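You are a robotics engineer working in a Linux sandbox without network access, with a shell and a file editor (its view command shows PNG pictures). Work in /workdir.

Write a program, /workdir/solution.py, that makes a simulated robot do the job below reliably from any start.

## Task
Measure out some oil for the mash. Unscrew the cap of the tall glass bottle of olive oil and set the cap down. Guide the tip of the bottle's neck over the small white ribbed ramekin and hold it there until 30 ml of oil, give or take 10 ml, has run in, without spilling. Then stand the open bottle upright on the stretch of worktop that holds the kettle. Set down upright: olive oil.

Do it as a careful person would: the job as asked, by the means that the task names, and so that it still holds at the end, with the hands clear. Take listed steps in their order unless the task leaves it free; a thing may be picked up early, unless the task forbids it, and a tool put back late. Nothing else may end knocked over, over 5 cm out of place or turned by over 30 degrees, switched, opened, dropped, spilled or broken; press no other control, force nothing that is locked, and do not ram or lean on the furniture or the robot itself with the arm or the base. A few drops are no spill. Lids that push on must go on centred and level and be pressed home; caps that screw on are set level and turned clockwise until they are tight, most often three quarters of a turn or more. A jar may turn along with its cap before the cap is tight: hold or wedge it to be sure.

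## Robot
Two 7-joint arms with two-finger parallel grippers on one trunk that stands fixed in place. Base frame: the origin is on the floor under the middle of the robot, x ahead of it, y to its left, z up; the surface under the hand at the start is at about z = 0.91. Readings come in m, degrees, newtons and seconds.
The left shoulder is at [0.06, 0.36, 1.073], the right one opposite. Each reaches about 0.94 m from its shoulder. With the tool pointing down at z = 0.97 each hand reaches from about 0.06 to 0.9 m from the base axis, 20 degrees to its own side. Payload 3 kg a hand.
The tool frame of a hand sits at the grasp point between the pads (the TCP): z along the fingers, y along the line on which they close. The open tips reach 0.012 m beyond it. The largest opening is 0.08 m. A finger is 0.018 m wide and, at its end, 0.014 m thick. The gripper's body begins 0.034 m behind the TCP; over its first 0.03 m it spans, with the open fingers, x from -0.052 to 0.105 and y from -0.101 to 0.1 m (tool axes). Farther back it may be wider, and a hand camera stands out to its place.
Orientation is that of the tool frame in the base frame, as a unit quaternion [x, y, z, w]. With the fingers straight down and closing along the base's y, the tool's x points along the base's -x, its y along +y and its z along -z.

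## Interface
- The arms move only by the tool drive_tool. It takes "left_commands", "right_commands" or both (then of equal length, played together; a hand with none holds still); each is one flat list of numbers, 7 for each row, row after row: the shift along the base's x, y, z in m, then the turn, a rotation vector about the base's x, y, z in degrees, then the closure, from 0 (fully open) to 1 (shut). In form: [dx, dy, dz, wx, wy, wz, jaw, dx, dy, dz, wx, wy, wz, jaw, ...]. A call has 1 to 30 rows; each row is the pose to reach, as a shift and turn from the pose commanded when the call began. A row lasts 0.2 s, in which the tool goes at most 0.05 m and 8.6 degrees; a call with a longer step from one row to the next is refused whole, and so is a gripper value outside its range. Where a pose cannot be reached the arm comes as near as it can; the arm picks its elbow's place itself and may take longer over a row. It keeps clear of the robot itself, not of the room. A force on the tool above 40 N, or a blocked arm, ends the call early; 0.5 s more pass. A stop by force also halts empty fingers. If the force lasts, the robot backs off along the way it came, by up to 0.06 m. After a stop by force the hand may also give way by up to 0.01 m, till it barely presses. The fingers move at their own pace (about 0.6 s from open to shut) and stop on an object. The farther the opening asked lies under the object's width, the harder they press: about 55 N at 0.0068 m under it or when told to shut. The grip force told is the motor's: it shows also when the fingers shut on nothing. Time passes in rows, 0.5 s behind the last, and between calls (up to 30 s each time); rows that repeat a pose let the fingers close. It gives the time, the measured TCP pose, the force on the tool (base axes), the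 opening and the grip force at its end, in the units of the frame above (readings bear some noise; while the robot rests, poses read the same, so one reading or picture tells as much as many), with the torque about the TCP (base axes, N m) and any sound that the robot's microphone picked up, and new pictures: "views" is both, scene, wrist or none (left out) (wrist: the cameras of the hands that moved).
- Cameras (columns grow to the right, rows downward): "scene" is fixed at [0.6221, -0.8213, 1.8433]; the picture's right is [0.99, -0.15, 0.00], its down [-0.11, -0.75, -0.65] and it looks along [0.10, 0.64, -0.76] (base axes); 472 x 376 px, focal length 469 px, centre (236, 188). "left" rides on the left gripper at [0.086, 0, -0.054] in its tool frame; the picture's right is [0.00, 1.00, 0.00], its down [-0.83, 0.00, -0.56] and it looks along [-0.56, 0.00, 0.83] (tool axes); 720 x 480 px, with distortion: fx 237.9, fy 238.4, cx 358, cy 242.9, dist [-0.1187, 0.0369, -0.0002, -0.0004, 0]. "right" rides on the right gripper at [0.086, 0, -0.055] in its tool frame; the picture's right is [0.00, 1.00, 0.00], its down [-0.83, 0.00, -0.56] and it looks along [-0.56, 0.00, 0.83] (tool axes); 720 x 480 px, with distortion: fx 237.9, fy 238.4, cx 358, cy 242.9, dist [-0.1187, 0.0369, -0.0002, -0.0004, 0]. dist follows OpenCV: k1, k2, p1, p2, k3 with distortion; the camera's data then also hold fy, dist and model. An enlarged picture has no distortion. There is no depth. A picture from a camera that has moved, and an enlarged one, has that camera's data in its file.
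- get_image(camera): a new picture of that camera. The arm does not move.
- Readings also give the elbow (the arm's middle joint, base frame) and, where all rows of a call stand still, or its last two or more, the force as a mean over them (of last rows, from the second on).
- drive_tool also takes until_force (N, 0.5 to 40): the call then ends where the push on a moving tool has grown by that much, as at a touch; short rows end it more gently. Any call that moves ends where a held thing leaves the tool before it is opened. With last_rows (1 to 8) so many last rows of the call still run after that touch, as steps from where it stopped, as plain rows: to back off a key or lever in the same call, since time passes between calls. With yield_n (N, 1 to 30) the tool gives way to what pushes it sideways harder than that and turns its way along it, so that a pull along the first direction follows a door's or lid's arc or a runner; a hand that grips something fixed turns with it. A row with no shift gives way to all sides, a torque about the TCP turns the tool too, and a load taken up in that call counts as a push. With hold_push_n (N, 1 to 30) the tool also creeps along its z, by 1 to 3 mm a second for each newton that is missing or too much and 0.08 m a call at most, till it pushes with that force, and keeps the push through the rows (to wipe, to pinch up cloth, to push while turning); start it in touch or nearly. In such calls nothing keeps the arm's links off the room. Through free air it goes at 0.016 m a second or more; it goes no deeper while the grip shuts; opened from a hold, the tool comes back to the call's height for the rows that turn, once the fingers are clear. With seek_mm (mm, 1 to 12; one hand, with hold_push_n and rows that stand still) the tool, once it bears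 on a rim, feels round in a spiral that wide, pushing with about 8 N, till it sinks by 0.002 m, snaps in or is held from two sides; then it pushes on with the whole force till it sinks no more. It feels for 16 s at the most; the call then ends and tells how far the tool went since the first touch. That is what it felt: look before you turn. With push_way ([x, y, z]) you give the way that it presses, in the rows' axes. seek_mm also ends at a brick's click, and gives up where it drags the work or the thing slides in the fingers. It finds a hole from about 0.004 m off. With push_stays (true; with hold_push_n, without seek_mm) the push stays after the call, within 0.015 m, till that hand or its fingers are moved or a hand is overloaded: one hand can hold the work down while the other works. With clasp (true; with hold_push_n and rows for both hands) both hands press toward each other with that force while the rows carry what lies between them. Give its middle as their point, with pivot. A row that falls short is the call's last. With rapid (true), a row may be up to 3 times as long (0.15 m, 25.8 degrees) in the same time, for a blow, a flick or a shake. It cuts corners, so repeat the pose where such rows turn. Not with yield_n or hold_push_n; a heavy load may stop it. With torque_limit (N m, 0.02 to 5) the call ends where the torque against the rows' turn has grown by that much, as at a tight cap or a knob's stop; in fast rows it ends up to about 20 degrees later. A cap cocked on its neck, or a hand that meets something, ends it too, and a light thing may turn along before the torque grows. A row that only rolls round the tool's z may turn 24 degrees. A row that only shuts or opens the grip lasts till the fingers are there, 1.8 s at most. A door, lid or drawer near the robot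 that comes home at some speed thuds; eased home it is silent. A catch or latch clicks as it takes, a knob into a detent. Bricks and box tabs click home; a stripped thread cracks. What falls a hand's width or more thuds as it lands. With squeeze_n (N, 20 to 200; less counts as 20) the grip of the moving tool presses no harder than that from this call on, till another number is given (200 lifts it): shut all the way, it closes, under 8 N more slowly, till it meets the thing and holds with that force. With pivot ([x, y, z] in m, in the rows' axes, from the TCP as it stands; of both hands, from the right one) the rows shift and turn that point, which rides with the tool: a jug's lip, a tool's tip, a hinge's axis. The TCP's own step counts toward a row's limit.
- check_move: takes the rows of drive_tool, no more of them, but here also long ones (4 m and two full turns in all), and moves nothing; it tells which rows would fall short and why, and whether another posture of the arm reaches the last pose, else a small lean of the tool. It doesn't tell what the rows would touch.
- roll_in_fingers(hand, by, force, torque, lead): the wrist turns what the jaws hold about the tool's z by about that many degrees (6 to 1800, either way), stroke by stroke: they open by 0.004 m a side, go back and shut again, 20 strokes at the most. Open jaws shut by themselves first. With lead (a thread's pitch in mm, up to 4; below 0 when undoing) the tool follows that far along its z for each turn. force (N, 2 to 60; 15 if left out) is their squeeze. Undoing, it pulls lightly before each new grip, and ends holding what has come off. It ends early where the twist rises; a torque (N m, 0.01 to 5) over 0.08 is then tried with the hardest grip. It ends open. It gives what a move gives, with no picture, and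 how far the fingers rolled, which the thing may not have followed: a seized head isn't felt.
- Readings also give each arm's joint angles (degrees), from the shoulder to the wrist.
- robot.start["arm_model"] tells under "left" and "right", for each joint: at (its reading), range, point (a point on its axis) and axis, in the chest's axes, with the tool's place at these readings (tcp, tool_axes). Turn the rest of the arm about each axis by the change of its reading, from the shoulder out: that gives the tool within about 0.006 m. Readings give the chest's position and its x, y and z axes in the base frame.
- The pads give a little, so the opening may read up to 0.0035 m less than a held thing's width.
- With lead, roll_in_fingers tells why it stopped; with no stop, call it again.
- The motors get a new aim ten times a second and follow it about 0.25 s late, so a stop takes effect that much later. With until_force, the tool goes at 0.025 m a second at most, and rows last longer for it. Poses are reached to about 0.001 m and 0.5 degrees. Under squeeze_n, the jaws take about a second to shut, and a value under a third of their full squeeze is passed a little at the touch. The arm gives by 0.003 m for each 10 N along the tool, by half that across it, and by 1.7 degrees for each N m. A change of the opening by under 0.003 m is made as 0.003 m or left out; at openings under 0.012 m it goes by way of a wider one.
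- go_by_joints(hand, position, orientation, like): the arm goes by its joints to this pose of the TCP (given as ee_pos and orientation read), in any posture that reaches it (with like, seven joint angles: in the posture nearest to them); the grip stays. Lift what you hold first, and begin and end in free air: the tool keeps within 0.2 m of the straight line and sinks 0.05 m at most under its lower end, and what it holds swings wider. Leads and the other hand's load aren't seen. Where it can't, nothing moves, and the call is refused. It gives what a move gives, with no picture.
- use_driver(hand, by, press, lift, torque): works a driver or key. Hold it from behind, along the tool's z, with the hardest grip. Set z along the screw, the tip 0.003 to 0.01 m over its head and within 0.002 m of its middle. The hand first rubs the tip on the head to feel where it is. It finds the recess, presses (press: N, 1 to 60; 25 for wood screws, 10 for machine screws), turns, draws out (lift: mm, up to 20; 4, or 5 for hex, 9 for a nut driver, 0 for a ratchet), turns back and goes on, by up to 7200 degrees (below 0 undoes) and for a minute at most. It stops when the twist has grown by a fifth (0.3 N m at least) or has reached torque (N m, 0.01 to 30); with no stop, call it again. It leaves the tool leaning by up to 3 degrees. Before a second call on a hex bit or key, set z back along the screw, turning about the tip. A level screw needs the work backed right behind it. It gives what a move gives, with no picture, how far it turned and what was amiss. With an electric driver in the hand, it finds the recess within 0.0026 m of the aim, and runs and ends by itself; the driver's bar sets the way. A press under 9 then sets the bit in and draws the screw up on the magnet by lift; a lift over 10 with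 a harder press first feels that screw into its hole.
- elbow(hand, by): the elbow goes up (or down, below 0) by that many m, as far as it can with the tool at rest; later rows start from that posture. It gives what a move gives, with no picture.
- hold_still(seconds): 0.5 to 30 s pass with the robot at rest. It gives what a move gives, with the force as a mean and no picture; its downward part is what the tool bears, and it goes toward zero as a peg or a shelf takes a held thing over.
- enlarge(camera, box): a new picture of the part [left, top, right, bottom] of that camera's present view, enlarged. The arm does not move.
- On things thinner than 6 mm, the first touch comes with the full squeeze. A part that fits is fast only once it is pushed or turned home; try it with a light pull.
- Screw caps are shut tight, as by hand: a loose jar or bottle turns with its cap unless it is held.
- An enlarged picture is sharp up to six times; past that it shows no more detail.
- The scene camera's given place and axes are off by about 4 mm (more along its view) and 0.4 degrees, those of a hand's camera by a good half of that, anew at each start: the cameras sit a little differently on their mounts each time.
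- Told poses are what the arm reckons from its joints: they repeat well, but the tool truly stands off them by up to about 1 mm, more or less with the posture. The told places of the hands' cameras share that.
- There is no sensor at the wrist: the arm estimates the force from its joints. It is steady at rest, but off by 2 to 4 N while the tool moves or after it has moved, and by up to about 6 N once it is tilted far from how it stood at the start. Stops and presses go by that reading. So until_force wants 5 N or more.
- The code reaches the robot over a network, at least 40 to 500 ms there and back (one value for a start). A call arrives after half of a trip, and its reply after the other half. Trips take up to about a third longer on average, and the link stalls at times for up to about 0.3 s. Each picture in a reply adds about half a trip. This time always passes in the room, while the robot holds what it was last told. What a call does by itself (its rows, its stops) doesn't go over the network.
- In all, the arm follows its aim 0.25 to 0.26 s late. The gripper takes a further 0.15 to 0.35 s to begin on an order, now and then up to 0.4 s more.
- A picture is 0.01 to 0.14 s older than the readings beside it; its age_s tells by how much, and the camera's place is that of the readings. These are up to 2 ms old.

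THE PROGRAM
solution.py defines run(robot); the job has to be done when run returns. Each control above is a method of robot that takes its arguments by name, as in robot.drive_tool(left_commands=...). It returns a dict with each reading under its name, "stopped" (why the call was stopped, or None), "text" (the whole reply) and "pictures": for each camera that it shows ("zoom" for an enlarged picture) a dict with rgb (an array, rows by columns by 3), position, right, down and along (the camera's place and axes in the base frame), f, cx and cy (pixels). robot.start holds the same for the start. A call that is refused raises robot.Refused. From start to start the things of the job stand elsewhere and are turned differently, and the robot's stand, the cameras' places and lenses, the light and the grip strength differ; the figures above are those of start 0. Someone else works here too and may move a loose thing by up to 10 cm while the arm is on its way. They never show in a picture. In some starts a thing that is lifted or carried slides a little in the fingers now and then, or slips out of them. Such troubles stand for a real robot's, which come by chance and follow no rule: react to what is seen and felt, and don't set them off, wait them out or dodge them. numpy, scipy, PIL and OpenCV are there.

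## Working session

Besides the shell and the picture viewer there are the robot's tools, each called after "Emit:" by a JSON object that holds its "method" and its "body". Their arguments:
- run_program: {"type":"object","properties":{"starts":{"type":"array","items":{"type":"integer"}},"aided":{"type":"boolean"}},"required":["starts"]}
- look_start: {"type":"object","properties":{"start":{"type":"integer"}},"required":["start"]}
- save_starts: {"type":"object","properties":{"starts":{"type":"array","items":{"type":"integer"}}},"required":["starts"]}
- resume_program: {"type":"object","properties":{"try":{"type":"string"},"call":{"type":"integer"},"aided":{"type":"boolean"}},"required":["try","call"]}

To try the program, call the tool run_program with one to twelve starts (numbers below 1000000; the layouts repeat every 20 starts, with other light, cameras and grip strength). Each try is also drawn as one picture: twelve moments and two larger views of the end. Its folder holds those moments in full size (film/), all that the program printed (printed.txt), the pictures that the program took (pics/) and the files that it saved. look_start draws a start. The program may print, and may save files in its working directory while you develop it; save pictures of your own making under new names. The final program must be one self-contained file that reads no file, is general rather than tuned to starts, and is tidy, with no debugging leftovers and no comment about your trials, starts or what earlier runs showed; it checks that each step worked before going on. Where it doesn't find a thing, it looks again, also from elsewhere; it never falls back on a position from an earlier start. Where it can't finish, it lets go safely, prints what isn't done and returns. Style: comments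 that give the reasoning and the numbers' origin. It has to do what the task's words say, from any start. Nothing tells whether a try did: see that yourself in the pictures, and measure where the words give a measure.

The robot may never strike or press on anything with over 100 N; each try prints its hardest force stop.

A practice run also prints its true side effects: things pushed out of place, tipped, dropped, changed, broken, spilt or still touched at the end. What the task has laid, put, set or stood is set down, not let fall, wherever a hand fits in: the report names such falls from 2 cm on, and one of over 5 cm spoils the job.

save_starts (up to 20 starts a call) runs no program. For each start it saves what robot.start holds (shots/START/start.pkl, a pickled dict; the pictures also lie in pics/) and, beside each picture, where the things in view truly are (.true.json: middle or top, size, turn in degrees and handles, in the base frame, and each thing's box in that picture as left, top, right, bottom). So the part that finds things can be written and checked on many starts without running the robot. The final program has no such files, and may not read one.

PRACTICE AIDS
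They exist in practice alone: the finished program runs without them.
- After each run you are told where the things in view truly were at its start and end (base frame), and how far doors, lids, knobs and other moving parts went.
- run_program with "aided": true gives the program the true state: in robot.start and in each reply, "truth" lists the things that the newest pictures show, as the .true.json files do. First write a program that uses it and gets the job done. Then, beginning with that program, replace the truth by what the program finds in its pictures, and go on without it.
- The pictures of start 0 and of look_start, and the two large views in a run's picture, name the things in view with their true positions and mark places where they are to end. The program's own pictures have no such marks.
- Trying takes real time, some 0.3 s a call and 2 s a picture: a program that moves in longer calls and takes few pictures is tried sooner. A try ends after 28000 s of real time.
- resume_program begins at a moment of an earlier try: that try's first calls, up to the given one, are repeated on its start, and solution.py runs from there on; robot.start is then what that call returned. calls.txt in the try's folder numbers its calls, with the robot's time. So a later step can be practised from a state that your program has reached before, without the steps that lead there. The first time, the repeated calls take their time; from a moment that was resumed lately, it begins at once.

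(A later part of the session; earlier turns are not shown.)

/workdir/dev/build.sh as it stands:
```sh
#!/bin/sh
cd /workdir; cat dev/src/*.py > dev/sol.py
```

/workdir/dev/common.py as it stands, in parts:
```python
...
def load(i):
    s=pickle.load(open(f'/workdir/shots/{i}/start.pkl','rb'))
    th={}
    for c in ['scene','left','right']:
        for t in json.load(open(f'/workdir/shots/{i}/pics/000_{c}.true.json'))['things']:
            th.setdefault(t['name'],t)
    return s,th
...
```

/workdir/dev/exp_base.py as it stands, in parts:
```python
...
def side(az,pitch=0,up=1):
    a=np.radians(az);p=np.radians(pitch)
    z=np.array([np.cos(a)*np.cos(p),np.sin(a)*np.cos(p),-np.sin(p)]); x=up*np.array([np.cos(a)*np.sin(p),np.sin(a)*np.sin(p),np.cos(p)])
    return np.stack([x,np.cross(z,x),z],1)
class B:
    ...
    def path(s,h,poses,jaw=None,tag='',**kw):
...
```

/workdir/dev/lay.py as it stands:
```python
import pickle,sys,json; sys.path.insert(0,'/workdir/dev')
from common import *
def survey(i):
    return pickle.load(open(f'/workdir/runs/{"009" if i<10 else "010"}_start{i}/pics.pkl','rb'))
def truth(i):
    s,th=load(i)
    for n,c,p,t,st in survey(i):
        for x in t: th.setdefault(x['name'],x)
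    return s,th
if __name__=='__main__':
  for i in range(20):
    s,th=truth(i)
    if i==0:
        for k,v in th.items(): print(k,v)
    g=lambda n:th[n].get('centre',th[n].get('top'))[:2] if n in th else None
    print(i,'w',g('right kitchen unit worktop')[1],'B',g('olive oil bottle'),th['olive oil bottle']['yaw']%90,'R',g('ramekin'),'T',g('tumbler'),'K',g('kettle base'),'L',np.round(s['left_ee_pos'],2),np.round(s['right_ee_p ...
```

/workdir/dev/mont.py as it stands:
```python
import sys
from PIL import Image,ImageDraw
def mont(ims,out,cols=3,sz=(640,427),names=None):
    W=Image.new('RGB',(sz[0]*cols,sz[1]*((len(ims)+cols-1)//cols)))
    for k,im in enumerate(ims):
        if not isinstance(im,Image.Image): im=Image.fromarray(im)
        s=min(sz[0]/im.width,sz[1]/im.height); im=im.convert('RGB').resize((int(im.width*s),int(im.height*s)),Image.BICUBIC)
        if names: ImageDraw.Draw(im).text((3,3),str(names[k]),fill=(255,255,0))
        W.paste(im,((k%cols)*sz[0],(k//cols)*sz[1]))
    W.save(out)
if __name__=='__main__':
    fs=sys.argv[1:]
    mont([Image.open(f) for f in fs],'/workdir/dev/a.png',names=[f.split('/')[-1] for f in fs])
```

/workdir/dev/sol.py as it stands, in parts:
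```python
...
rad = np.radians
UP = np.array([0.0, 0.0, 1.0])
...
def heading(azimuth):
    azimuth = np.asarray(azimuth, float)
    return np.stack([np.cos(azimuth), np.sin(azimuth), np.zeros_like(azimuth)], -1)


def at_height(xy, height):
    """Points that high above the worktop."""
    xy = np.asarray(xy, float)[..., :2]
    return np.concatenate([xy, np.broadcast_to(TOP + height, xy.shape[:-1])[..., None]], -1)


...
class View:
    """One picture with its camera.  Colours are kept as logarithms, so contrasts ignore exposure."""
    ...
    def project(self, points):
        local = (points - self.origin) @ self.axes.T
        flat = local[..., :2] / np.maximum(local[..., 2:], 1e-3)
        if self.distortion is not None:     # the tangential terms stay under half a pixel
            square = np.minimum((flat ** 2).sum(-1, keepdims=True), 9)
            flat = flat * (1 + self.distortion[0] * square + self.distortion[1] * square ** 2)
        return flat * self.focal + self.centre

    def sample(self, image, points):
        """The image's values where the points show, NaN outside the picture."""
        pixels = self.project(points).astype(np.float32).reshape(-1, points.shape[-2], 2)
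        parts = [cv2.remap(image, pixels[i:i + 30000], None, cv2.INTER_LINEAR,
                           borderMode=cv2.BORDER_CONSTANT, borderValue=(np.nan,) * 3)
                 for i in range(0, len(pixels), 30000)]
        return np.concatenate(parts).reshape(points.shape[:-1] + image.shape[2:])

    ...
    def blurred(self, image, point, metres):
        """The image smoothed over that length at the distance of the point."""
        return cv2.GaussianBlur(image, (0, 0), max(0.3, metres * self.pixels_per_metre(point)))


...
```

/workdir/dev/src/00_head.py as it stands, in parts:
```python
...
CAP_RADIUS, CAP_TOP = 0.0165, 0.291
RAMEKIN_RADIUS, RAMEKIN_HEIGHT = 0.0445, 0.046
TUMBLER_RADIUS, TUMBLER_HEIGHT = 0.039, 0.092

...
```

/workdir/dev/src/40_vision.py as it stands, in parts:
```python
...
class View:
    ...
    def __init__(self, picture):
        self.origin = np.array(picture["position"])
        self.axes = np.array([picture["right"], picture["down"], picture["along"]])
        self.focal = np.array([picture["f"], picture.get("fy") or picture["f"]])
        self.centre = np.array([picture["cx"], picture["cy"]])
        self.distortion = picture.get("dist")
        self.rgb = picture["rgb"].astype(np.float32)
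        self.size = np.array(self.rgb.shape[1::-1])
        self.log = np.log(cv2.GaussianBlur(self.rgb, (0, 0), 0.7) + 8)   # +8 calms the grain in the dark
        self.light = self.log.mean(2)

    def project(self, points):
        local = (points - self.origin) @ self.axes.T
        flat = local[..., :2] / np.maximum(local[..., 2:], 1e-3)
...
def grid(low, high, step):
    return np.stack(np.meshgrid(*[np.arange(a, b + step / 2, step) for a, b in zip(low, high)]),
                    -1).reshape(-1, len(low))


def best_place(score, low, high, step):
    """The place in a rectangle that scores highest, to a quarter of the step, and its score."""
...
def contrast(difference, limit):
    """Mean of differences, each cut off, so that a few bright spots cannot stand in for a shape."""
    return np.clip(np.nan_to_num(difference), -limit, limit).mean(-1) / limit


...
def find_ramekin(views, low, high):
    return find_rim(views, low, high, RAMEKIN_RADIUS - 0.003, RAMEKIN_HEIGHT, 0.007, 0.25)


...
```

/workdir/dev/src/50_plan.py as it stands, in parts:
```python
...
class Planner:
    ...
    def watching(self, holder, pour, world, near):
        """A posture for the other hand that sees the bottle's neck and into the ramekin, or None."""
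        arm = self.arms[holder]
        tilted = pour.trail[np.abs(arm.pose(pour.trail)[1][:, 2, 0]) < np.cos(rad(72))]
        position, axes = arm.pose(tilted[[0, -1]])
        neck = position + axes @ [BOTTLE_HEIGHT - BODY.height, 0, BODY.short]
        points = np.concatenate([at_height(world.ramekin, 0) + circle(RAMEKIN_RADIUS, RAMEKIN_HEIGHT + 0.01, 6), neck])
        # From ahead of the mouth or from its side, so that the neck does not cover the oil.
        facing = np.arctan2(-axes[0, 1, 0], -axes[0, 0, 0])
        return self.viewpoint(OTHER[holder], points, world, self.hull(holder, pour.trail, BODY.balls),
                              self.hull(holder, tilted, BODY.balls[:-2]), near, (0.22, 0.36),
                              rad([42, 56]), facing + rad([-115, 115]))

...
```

```bash
cd /workdir; sed -i 's/near, (0.22, 0.36),/near, (0.22, 0.44),/' dev/src/50_plan.py; ls runs/007_start5/pics | head -8; cat runs/007_start5/pics/$(ls runs/007_start5/pics | grep zoom | grep json | head -1); python3 -c "
import pickle,sys,numpy as np
sys.path.insert(0,'dev')
from mont import mont
P=pickle.load(open('runs/007_start5/pics.pkl','rb'))
Z=[(n+' %.1f'%s['time'],np.clip(p['rgb'][10:370,160:570]*1.5,0,255).astype('uint8')) for n,c,p,t,s in P]
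idx=[24,25,26,27,28,29,30,31,32,34,40,44]
mont([Z[i][1] for i in idx],'dev/a.png',4,(410,360),[Z[i][0] for i in idx])
"
```

```text
059_right.json
059_right.png
065_left.json
065_left.png
072_right.json
072_right.png
073_scene.json
073_scene.png
{"position": [0.6264, -0.021, 1.1704], "right": [-0.6425, 0.7663, -0.0007], "down": [0.3918, 0.3293, 0.8591], "along": [0.6586, 0.5517, -0.5118], "f": 1089.6, "cx": 364.6, "cy": 600.7, "age_s": 0.036}
```

View /workdir/dev/a.png

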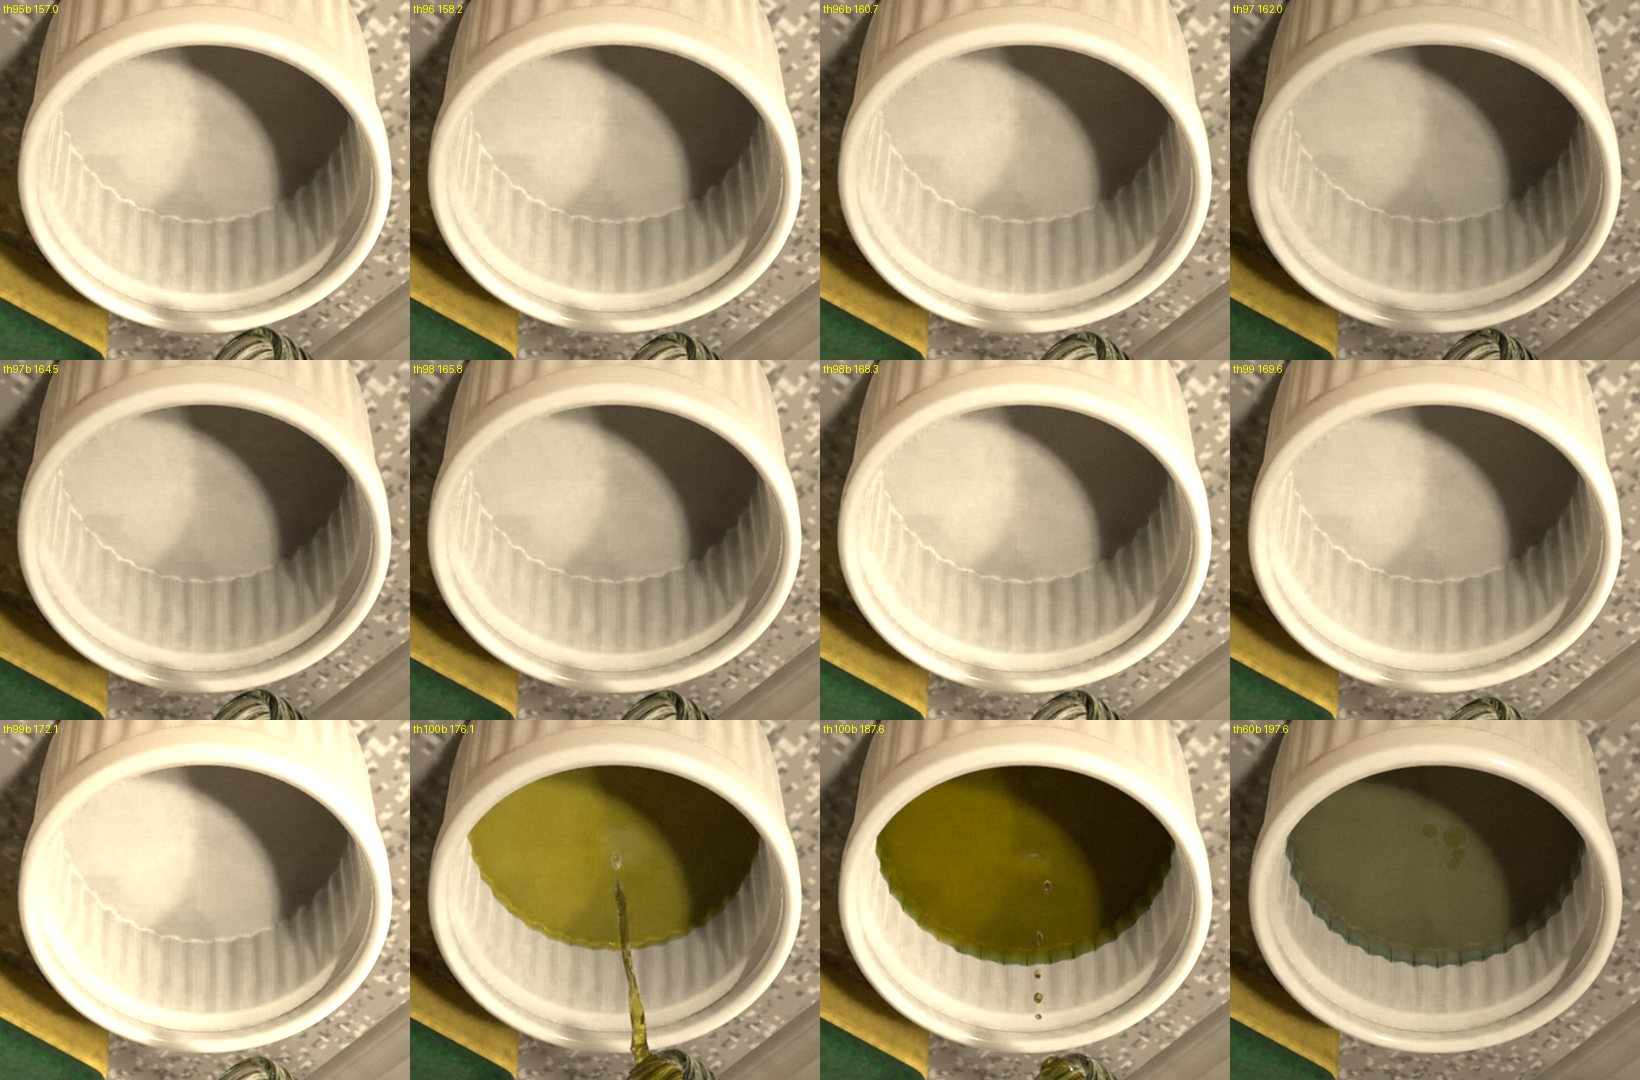

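```bash
cd /workdir/dev; cat > tg.py <<'E'
import pickle,sys; sys.path.insert(0,'/workdir/dev')
from sol import *
from mont import mont
np.set_printoptions(suppress=True,precision=4,linewidth=200)
P=pickle.load(open('/workdir/runs/007_start5/pics.pkl','rb'))
def rim_pts(v,c,Rm,rm,ang,side):
    e=heading(ang); p=c+Rm*e; n=np.cross(heading(ang+np.pi/2),p-v.origin); n/=np.linalg.norm(n,axis=1,keepdims=True); n*=np.sign((n*e).sum(1,keepdims=True))
    return p+side[:,None]*rm*n, n*side[:,None]
def fit(v,c,free=False):
    far=np.arctan2(*(c-v.origin)[1::-1]); ang=far+rad(np.r_[np.arange(-100,101,4),np.arange(116,245,4)]); side=np.where(np.arange(len(ang))<51,1,-1)
    rm=.0024
    for reach in (.006,.003,.0015):
        p,n=rim_pts(v,c,.0445-rm,rm,ang,side); d=np.arange(-reach,reach,.0001)
        L=v.sample(v.blurred(v.light,c,.0002),p[:,None]+d[:,None]*n[:,None]); g=L[:,:-2]-L[:,2:]; k=g.argmax(1)
        found=v.project(p+d[k+1,None]*n); nn=v.project(p+.001*n)-v.project(p); nn/=np.linalg.norm(nn,axis=1,keepdims=True)
        f=lambda x:((v.project(rim_pts(v,x[:3],.0445-(x[3] if free else rm),x[3] if free else rm,ang,side)[0])-found)*nn).sum(1)
        r=least_squares(f,np.r_[c,rm],loss='cauchy',f_scale=.7,x_scale=.001); c=r.x[:3]; rm=r.x[3] if free else rm
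    return c,rm,r.fun,found
if __name__=='__main__':
  for i in (3,12,24,32,40,44):
    v=View(P[i][2]); c,rm,res,found=fit(v,np.array([.765,.094,.9535]),True); print(P[i][0],c,rm,np.median(np.abs(res)))
  print(res.round(1))
  ims=[]
  for i in (32,34,44):
    v=View(P[i][2]); far=np.arctan2(*(c-v.origin)[1::-1])
    for r in (.036,.038):
        a=far+rad(np.arange(-90,90,.25)); h=np.arange(.03,-.005,-.0002)
        pts=c[None,None]+r*heading(a)[None]+(h[:,None,None]-.046+rm)*UP
        im=np.nan_to_num(v.sample(v.rgb,pts)*1.4).clip(0,255).astype('uint8'); im[::25,::6]=(255,0,0); ims.append(im)
  mont(ims,'a.png',2,(720,180))
E
python3 tg.py
```

```text
th70 [0.7617 0.092  0.955 ] 0.0026193382725486305 0.31941560387519763
th88b [0.7618 0.0921 0.9549] 0.0025699568657414486 0.43101961598596006
th95b [0.7617 0.0921 0.9551] 0.0025882133268937597 0.27663855997041503
th99b [0.7617 0.092  0.955 ] 0.0026125150248210555 0.34678080051770244
th100b [0.7619 0.0921 0.9549] 0.0026036987807566527 0.38007994760773767
th60b [0.7617 0.0919 0.9551] 0.002646060433132265 0.3502236269156562
[ 0.7 -0.2 -0.2 -0.3  0.1  0.5  0.1 -0.3  0.1  0.   0.   0.  -0.8  0.  -0.4 -0.   0.7  0.4  0.7  0.3  0.7  0.7  0.7  0.3 -0.   0.3 -0.   0.3 -0.   0.3  0.3 -0.  -0.  -0.  -0.  -0.  -0.4 -0.4 -0.8
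 -0.4 -0.4 -0.8 -0.8 -0.7 -0.3 -0.3 -0.3 -0.3  0.6  0.6  0.6 -3.1 -1.3  0.6  0.1  0.1  0.   0.   0.  -0.5 -0.5 -0.  -0.5 -0.5 -0.6 -0.6 -0.  -0.6 -0.  -0.  -0.  -0.  -0.   0.5  1.   1.   1.5  1.5
  1.5  1.5  1.5  1.5 -2.3 -5.9]
```

View /workdir/dev/a.png

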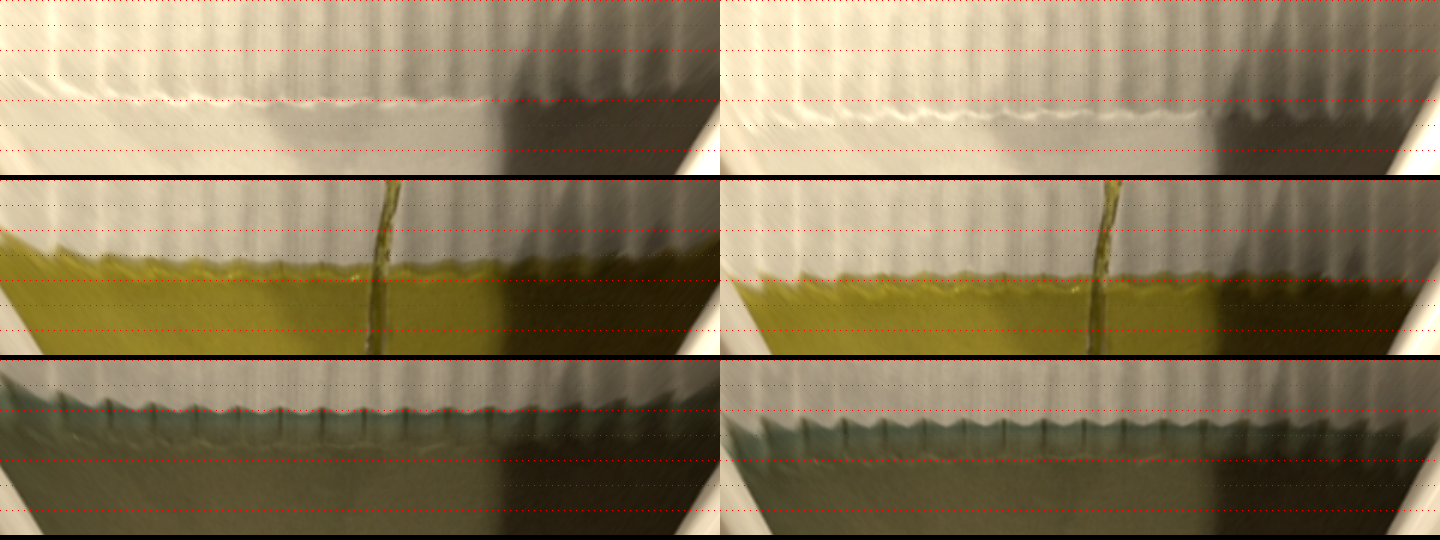

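```bash
cd /workdir/dev; cat > t3.py <<'E'
from tg import *
ref=View(P[3][2]); ims=[]
for i in (10,12,33):
    v=View(P[i][2]); d=v.log-ref.log; d-=np.median(d,(0,1))
    g=cv2.GaussianBlur(d[...,1]-(d[...,0]+d[...,2])/2,(0,0),2)
    l=d.mean(2); hp=cv2.GaussianBlur(np.abs(l-cv2.GaussianBlur(l,(0,0),6)),(0,0),2)
    ims+=[v.rgb.astype('uint8'),(g*1000+60).clip(0,255).astype('uint8'),(hp*1200).clip(0,255).astype('uint8')]
mont(ims,'a.png',3,(500,335))
E
python3 t3.py
```

```text
(no output)
```

View /workdir/dev/a.png

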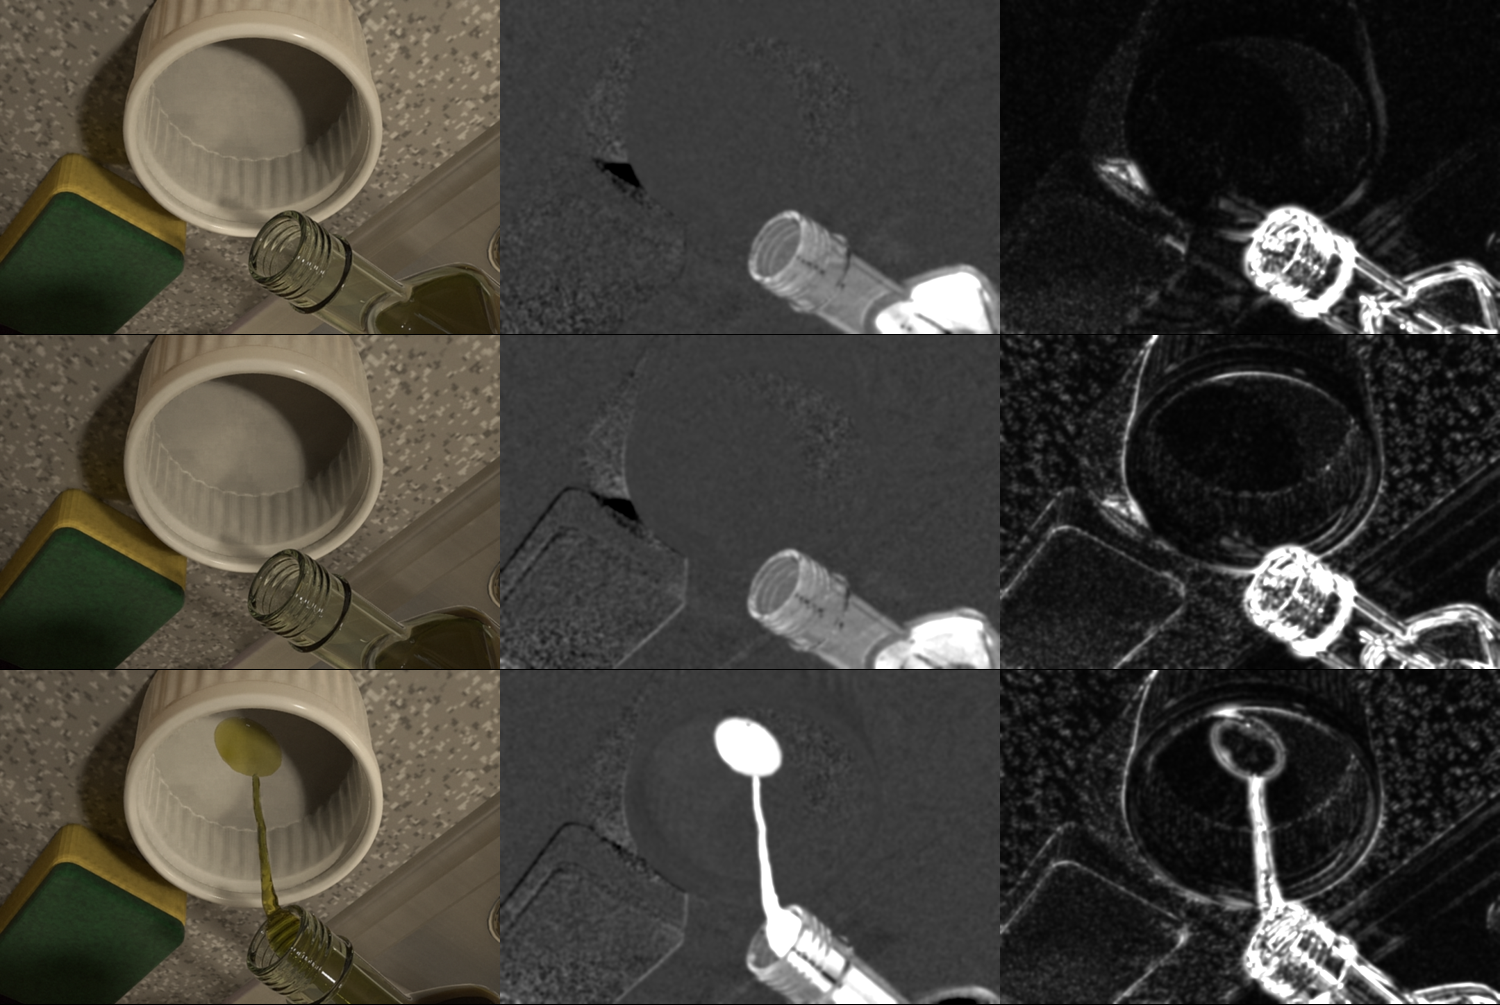

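```bash
cd /workdir; cat dev/tv.py; python3 - <<'E'
s=open('dev/src/40_vision.py').read()
s=s.replace('''        self.light = self.log.mean(2)
''','''        self.light = self.log.mean(2)
        # Lamps and shadows shift colours between blue and orange; glass and oil make them greener.
        self.green = 1.5 * (self.log[..., 1] - self.light)
''')
s+='''

def unit(vectors):
    return vectors / np.linalg.norm(vectors, axis=-1, keepdims=True)


def find_mouth(view, before, pose, guess):
    """The middle of the held bottle's mouth in the tool frame, and a score of up to 1.

    `before` is the same picture without the bottle: the glass tints it green by about 0.07.  The
    jaws fix the bottle along the tool's y, so one picture is enough for the other two axes.
    """
    position, axes = pose
    tint = view.blurred(view.green - before.green, position + axes @ guess, 0.0005)
    tint = np.clip((tint - np.median(tint)) / 0.06, 0, 1)
    angle = rad([-90] * 6 + [90] * 6 + list(range(-55, 56, 10)))[:, None]
    back = np.array(list(np.linspace(0.003, 0.033, 6)) * 2 + [0] * 12)[:, None] * axes[:, 0]

    def score(places):
        mouth = (position + places @ axes[:, [0, 2]].T)[:, None]
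        sight = unit(mouth - view.origin)
        across = unit(np.cross(axes[:, 0], sight))
        ahead, lip = np.cross(sight, across), np.cross(axes[:, 0], across)
        lip *= np.sign((lip * ahead).sum(-1, keepdims=True))
        edge = mouth - back + NECK_RADIUS * (np.sin(angle) * across + np.cos(angle) * lip)
        outward = np.sin(angle) * across + np.cos(angle) * ahead
        step = sum(view.sample(tint, edge - d * outward) - view.sample(tint, edge + d * outward)
                   for d in (0.001, 0.003)) / 2
        parts = [contrast(part, 1) for part in np.split(step, [6, 12], 1)]      # two sides and the lip
        return (np.mean(parts, 0) + np.min(parts, 0)) / 2
    (x, z), best = best_place(score, guess[[0, 2]] - [0.045, 0.03], guess[[0, 2]] + [0.02, 0.03], 0.002)
    return np.array([x, 0, z]), best


def fit_rim(view, xy):
    """The middle of the ramekin's rim as this camera sees it, and the share of edge points that fit.

    The rim is a bright ring of round section.  Its sharp edges are the outer one on the far side
    and the inner one on the near side.  Fitting the height as well takes the camera's mounting error
    out of the level reading.
    """
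    centre = at_height(xy, RAMEKIN_HEIGHT - RIM_BEAD)
    offset = rad(np.r_[-100:101:4, 124:237:4])
    azimuth = np.arctan2(*(centre - view.origin)[1::-1]) + offset
    light = view.blurred(view.light, centre, 0.0002)

    def edge(middle):
        ring = middle + (RAMEKIN_RADIUS - RIM_BEAD) * heading(azimuth)
        normal = unit(np.cross(heading(azimuth + np.pi / 2), ring - view.origin))
        normal *= (np.sign((normal * heading(azimuth)).sum(1)) * np.where(offset < 2, 1, -1))[:, None]
        return ring + RIM_BEAD * normal, normal

    for reach in (0.004, 0.002, 0.001):
        points, normal = edge(centre)
        steps = np.arange(-reach, reach, 0.0001)
        profile = np.nan_to_num(view.sample(light, points[:, None] + steps[:, None] * normal[:, None]))
        found = points + steps[2 + (profile[:, :-4] - profile[:, 4:]).argmax(1), None] * normal
        # Each edge point fixes a plane through the camera, which the ring has to touch.
        planes = unit(np.cross(heading(azimuth + np.pi / 2), found - view.origin))
        fit = least_squares(lambda middle: ((edge(middle)[0] - found) * planes).sum(1), centre,
                            loss="cauchy", f_scale=0.0002, x_scale=0.001, gtol=1e-14)
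        centre = fit.x
    return centre, np.mean(np.abs(fit.fun) < 0.0003)


def read_oil(view, rim):
    """The millilitres in the ramekin, from the oil's edge on its far wall, and whether any oil shows."""
    floor = rim + UP * (RAMEKIN_FLOOR - RAMEKIN_HEIGHT + RIM_BEAD)
    wall = floor + RAMEKIN_BORE * heading(np.arctan2(*(rim - view.origin)[1::-1]) + rad(np.r_[-55:56]))
    step = 0.0001
    heights = np.arange(-0.002, 0.018, step)
    green = view.blurred(view.green, rim, 0.0003)
    white = np.nanpercentile(view.sample(green, wall[:, None] + np.linspace(0.02, 0.028, 9)[:, None] * UP), 35)
    # Oil is at least 0.13 greener than the china; half of that marks its edge.
    oily = view.sample(green, wall[:, None] + heights[:, None] * UP) > white + 0.07
    # The stream and the neck only ever add green, so believe the lower columns.
    depth = np.percentile(oily.sum(1) * step + heights[0], 35)
    spots = grid([-0.03] * 2, [0.03] * 2, 0.001)
    puddle = view.sample(green, floor + np.pad(spots[np.hypot(*spots.T) < 0.03], [(0, 0), (0, 1)]))
    return max(depth, 0) * np.pi * RAMEKIN_BORE ** 2 * 1e6, np.mean(puddle > white + 0.2) > 0.004
'''
open('dev/src/40_vision.py','w').write(s)
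s=open('dev/src/00_head.py').read()
s=s.replace('''RAMEKIN_RADIUS, RAMEKIN_HEIGHT = 0.0445, 0.046
''','''NECK_RADIUS = 0.0138
RAMEKIN_RADIUS, RAMEKIN_HEIGHT = 0.0445, 0.046
RAMEKIN_BORE, RAMEKIN_FLOOR = 0.0375, 0.008     # inside: 30 ml stand 6.8 mm deep
RIM_BEAD = 0.0026               # radius of the rim's round section
''')
open('dev/src/00_head.py','w').write(s)
E
sh dev/build.sh; cd dev; cat > t3.py <<'E'
from tg import *
import time
ref=View(P[3][2]); xy,sc=find_ramekin([ref],np.array([.74,.07]),np.array([.79,.12])); rim,ok=fit_rim(ref,xy); print(xy,sc,rim,ok)
for i in list(range(8,33,4))+list(range(33,45)):
    v=View(P[i][2]); st=P[i][4]; t=time.time(); o=read_oil(v,rim); t1=time.time()-t
    p=np.array(st['left_ee_pos']); R=Rotation.from_quat(st['left_orientation']).as_matrix()
    # the hand's x axis is the bottle's axis here as well
    m=find_mouth(v,ref,(p,R),np.array([.168,0,.008]))
    print(P[i][0],st['time'],'%.1f'%o[0],o[1],m,'%.2f %.2f'%(t1,time.time()-t))
E
python3 t3.py
```

```text
import sys,time; sys.path.insert(0,'dev')
from lay import *; from sol import *
np.set_printoptions(suppress=True,precision=3,linewidth=200)
for i in range(20):
    s,th=truth(i); yw=th['right kitchen unit worktop']['top'][1]; g=lambda n:np.array(th[n]['centre'][:2]) if n in th else np.zeros(2)
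    V=[View(p) for n,c,p,t,st in survey(i) if n=='top']; F=[View(p) for n,c,p,t,st in survey(i) if n=='full']; Z=[View(p) for n,c,p,t,st in survey(i) if n=='bottle']; t=time.time()
    c,cs=find_corner(V[1]); C=np.array([.478,yw-.261]); B=g('olive oil bottle'); Y=rad(th['olive oil bottle']['yaw']-90)
    print(i,'corner',c-C,'%.2f'%cs,end=' ')
    for vs in ([Z[0]],[Z[1]],Z):
        b,y,bs=find_bottle(vs,B-.006,B+.006,.003); print('|',b-B,'%.1f %.2f'%(np.degrees(wrap(y-Y)),bs),end=' ')
    t=time.time(); b,y,bs=find_bottle(V,B-.13,B+.13,.004); print('| G',b-B,'%.0f %.2f %.1fs'%(np.degrees(wrap(y-Y)),bs,time.time()-t))
[0.7601 0.0928] 0.8095064163208008 [0.7617 0.092  0.955 ] 0.975
th84b 126.7 0.0 False (array([0.152, 0.   , 0.013]), np.float32(0.8003912)) 0.00 0.02
th88b 134.3 0.0 False (array([0.152 , 0.    , 0.0135]), np.float32(0.79141533)) 0.00 0.01
th91b 141.8 0.0 False (array([0.152, 0.   , 0.003]), np.float32(0.59558165)) 0.00 0.01
th93b 149.4 0.0 False (array([0.1525, 0.    , 0.002 ]), np.float32(0.57151204)) 0.00 0.01
th95b 157.0 0.0 False (array([0.152, 0.   , 0.003]), np.float32(0.5520466)) 0.00 0.01
th97b 164.5 0.0 False (array([0.153, 0.   , 0.002]), np.float32(0.57375)) 0.00 0.01
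th99b 172.1 0.0 False (array([0.154, 0.   , 0.003]), np.float32(0.53063667)) 0.00 0.01
th100 173.3 0.0 True (array([0.153, 0.   , 0.002]), np.float32(0.55592126)) 0.00 0.01
th100b 176.1 18.1 True (array([0.153, 0.   , 0.003]), np.float32(0.56506354)) 0.00 0.01
th100 177.5 24.7 True (array([0.153 , 0.    , 0.0035]), np.float32(0.56064236)) 0.00 0.01
th100b 180.0 33.6 True (array([0.1525, 0.    , 0.003 ]), np.float32(0.58648884)) 0.00 0.01
th100 181.3 37.3 True (array([0.1555, 0.    , 0.0025]), np.float32(0.56416553)) 0.00 0.01
th100b 183.8 39.3 True (array([0.156, 0.   , 0.002]), np.float32(0.561535)) 0.00 0.01
th100 185.0 40.2 True (array([0.153 , 0.    , 0.0025]), np.float32(0.577577)) 0.00 0.01
th100b 187.6 43.5 True (array([0.153, 0.   , 0.003]), np.float32(0.56384593)) 0.00 0.01
th80 190.0 43.3 True (array([0.1505, 0.    , 0.002 ]), np.float32(0.25253323)) 0.00 0.01
th80b 192.5 42.9 True (array([0.151 , 0.    , 0.0025]), np.float32(0.25532454)) 0.00 0.01
th60 195.0 43.3 True (array([ 0.121,  0.   , -0.024]), np.float32(0.0)) 0.00 0.01
th60b 197.6 43.3 True (array([ 0.121,  0.   , -0.024]), np.float32(0.0)) 0.00 0.01
```

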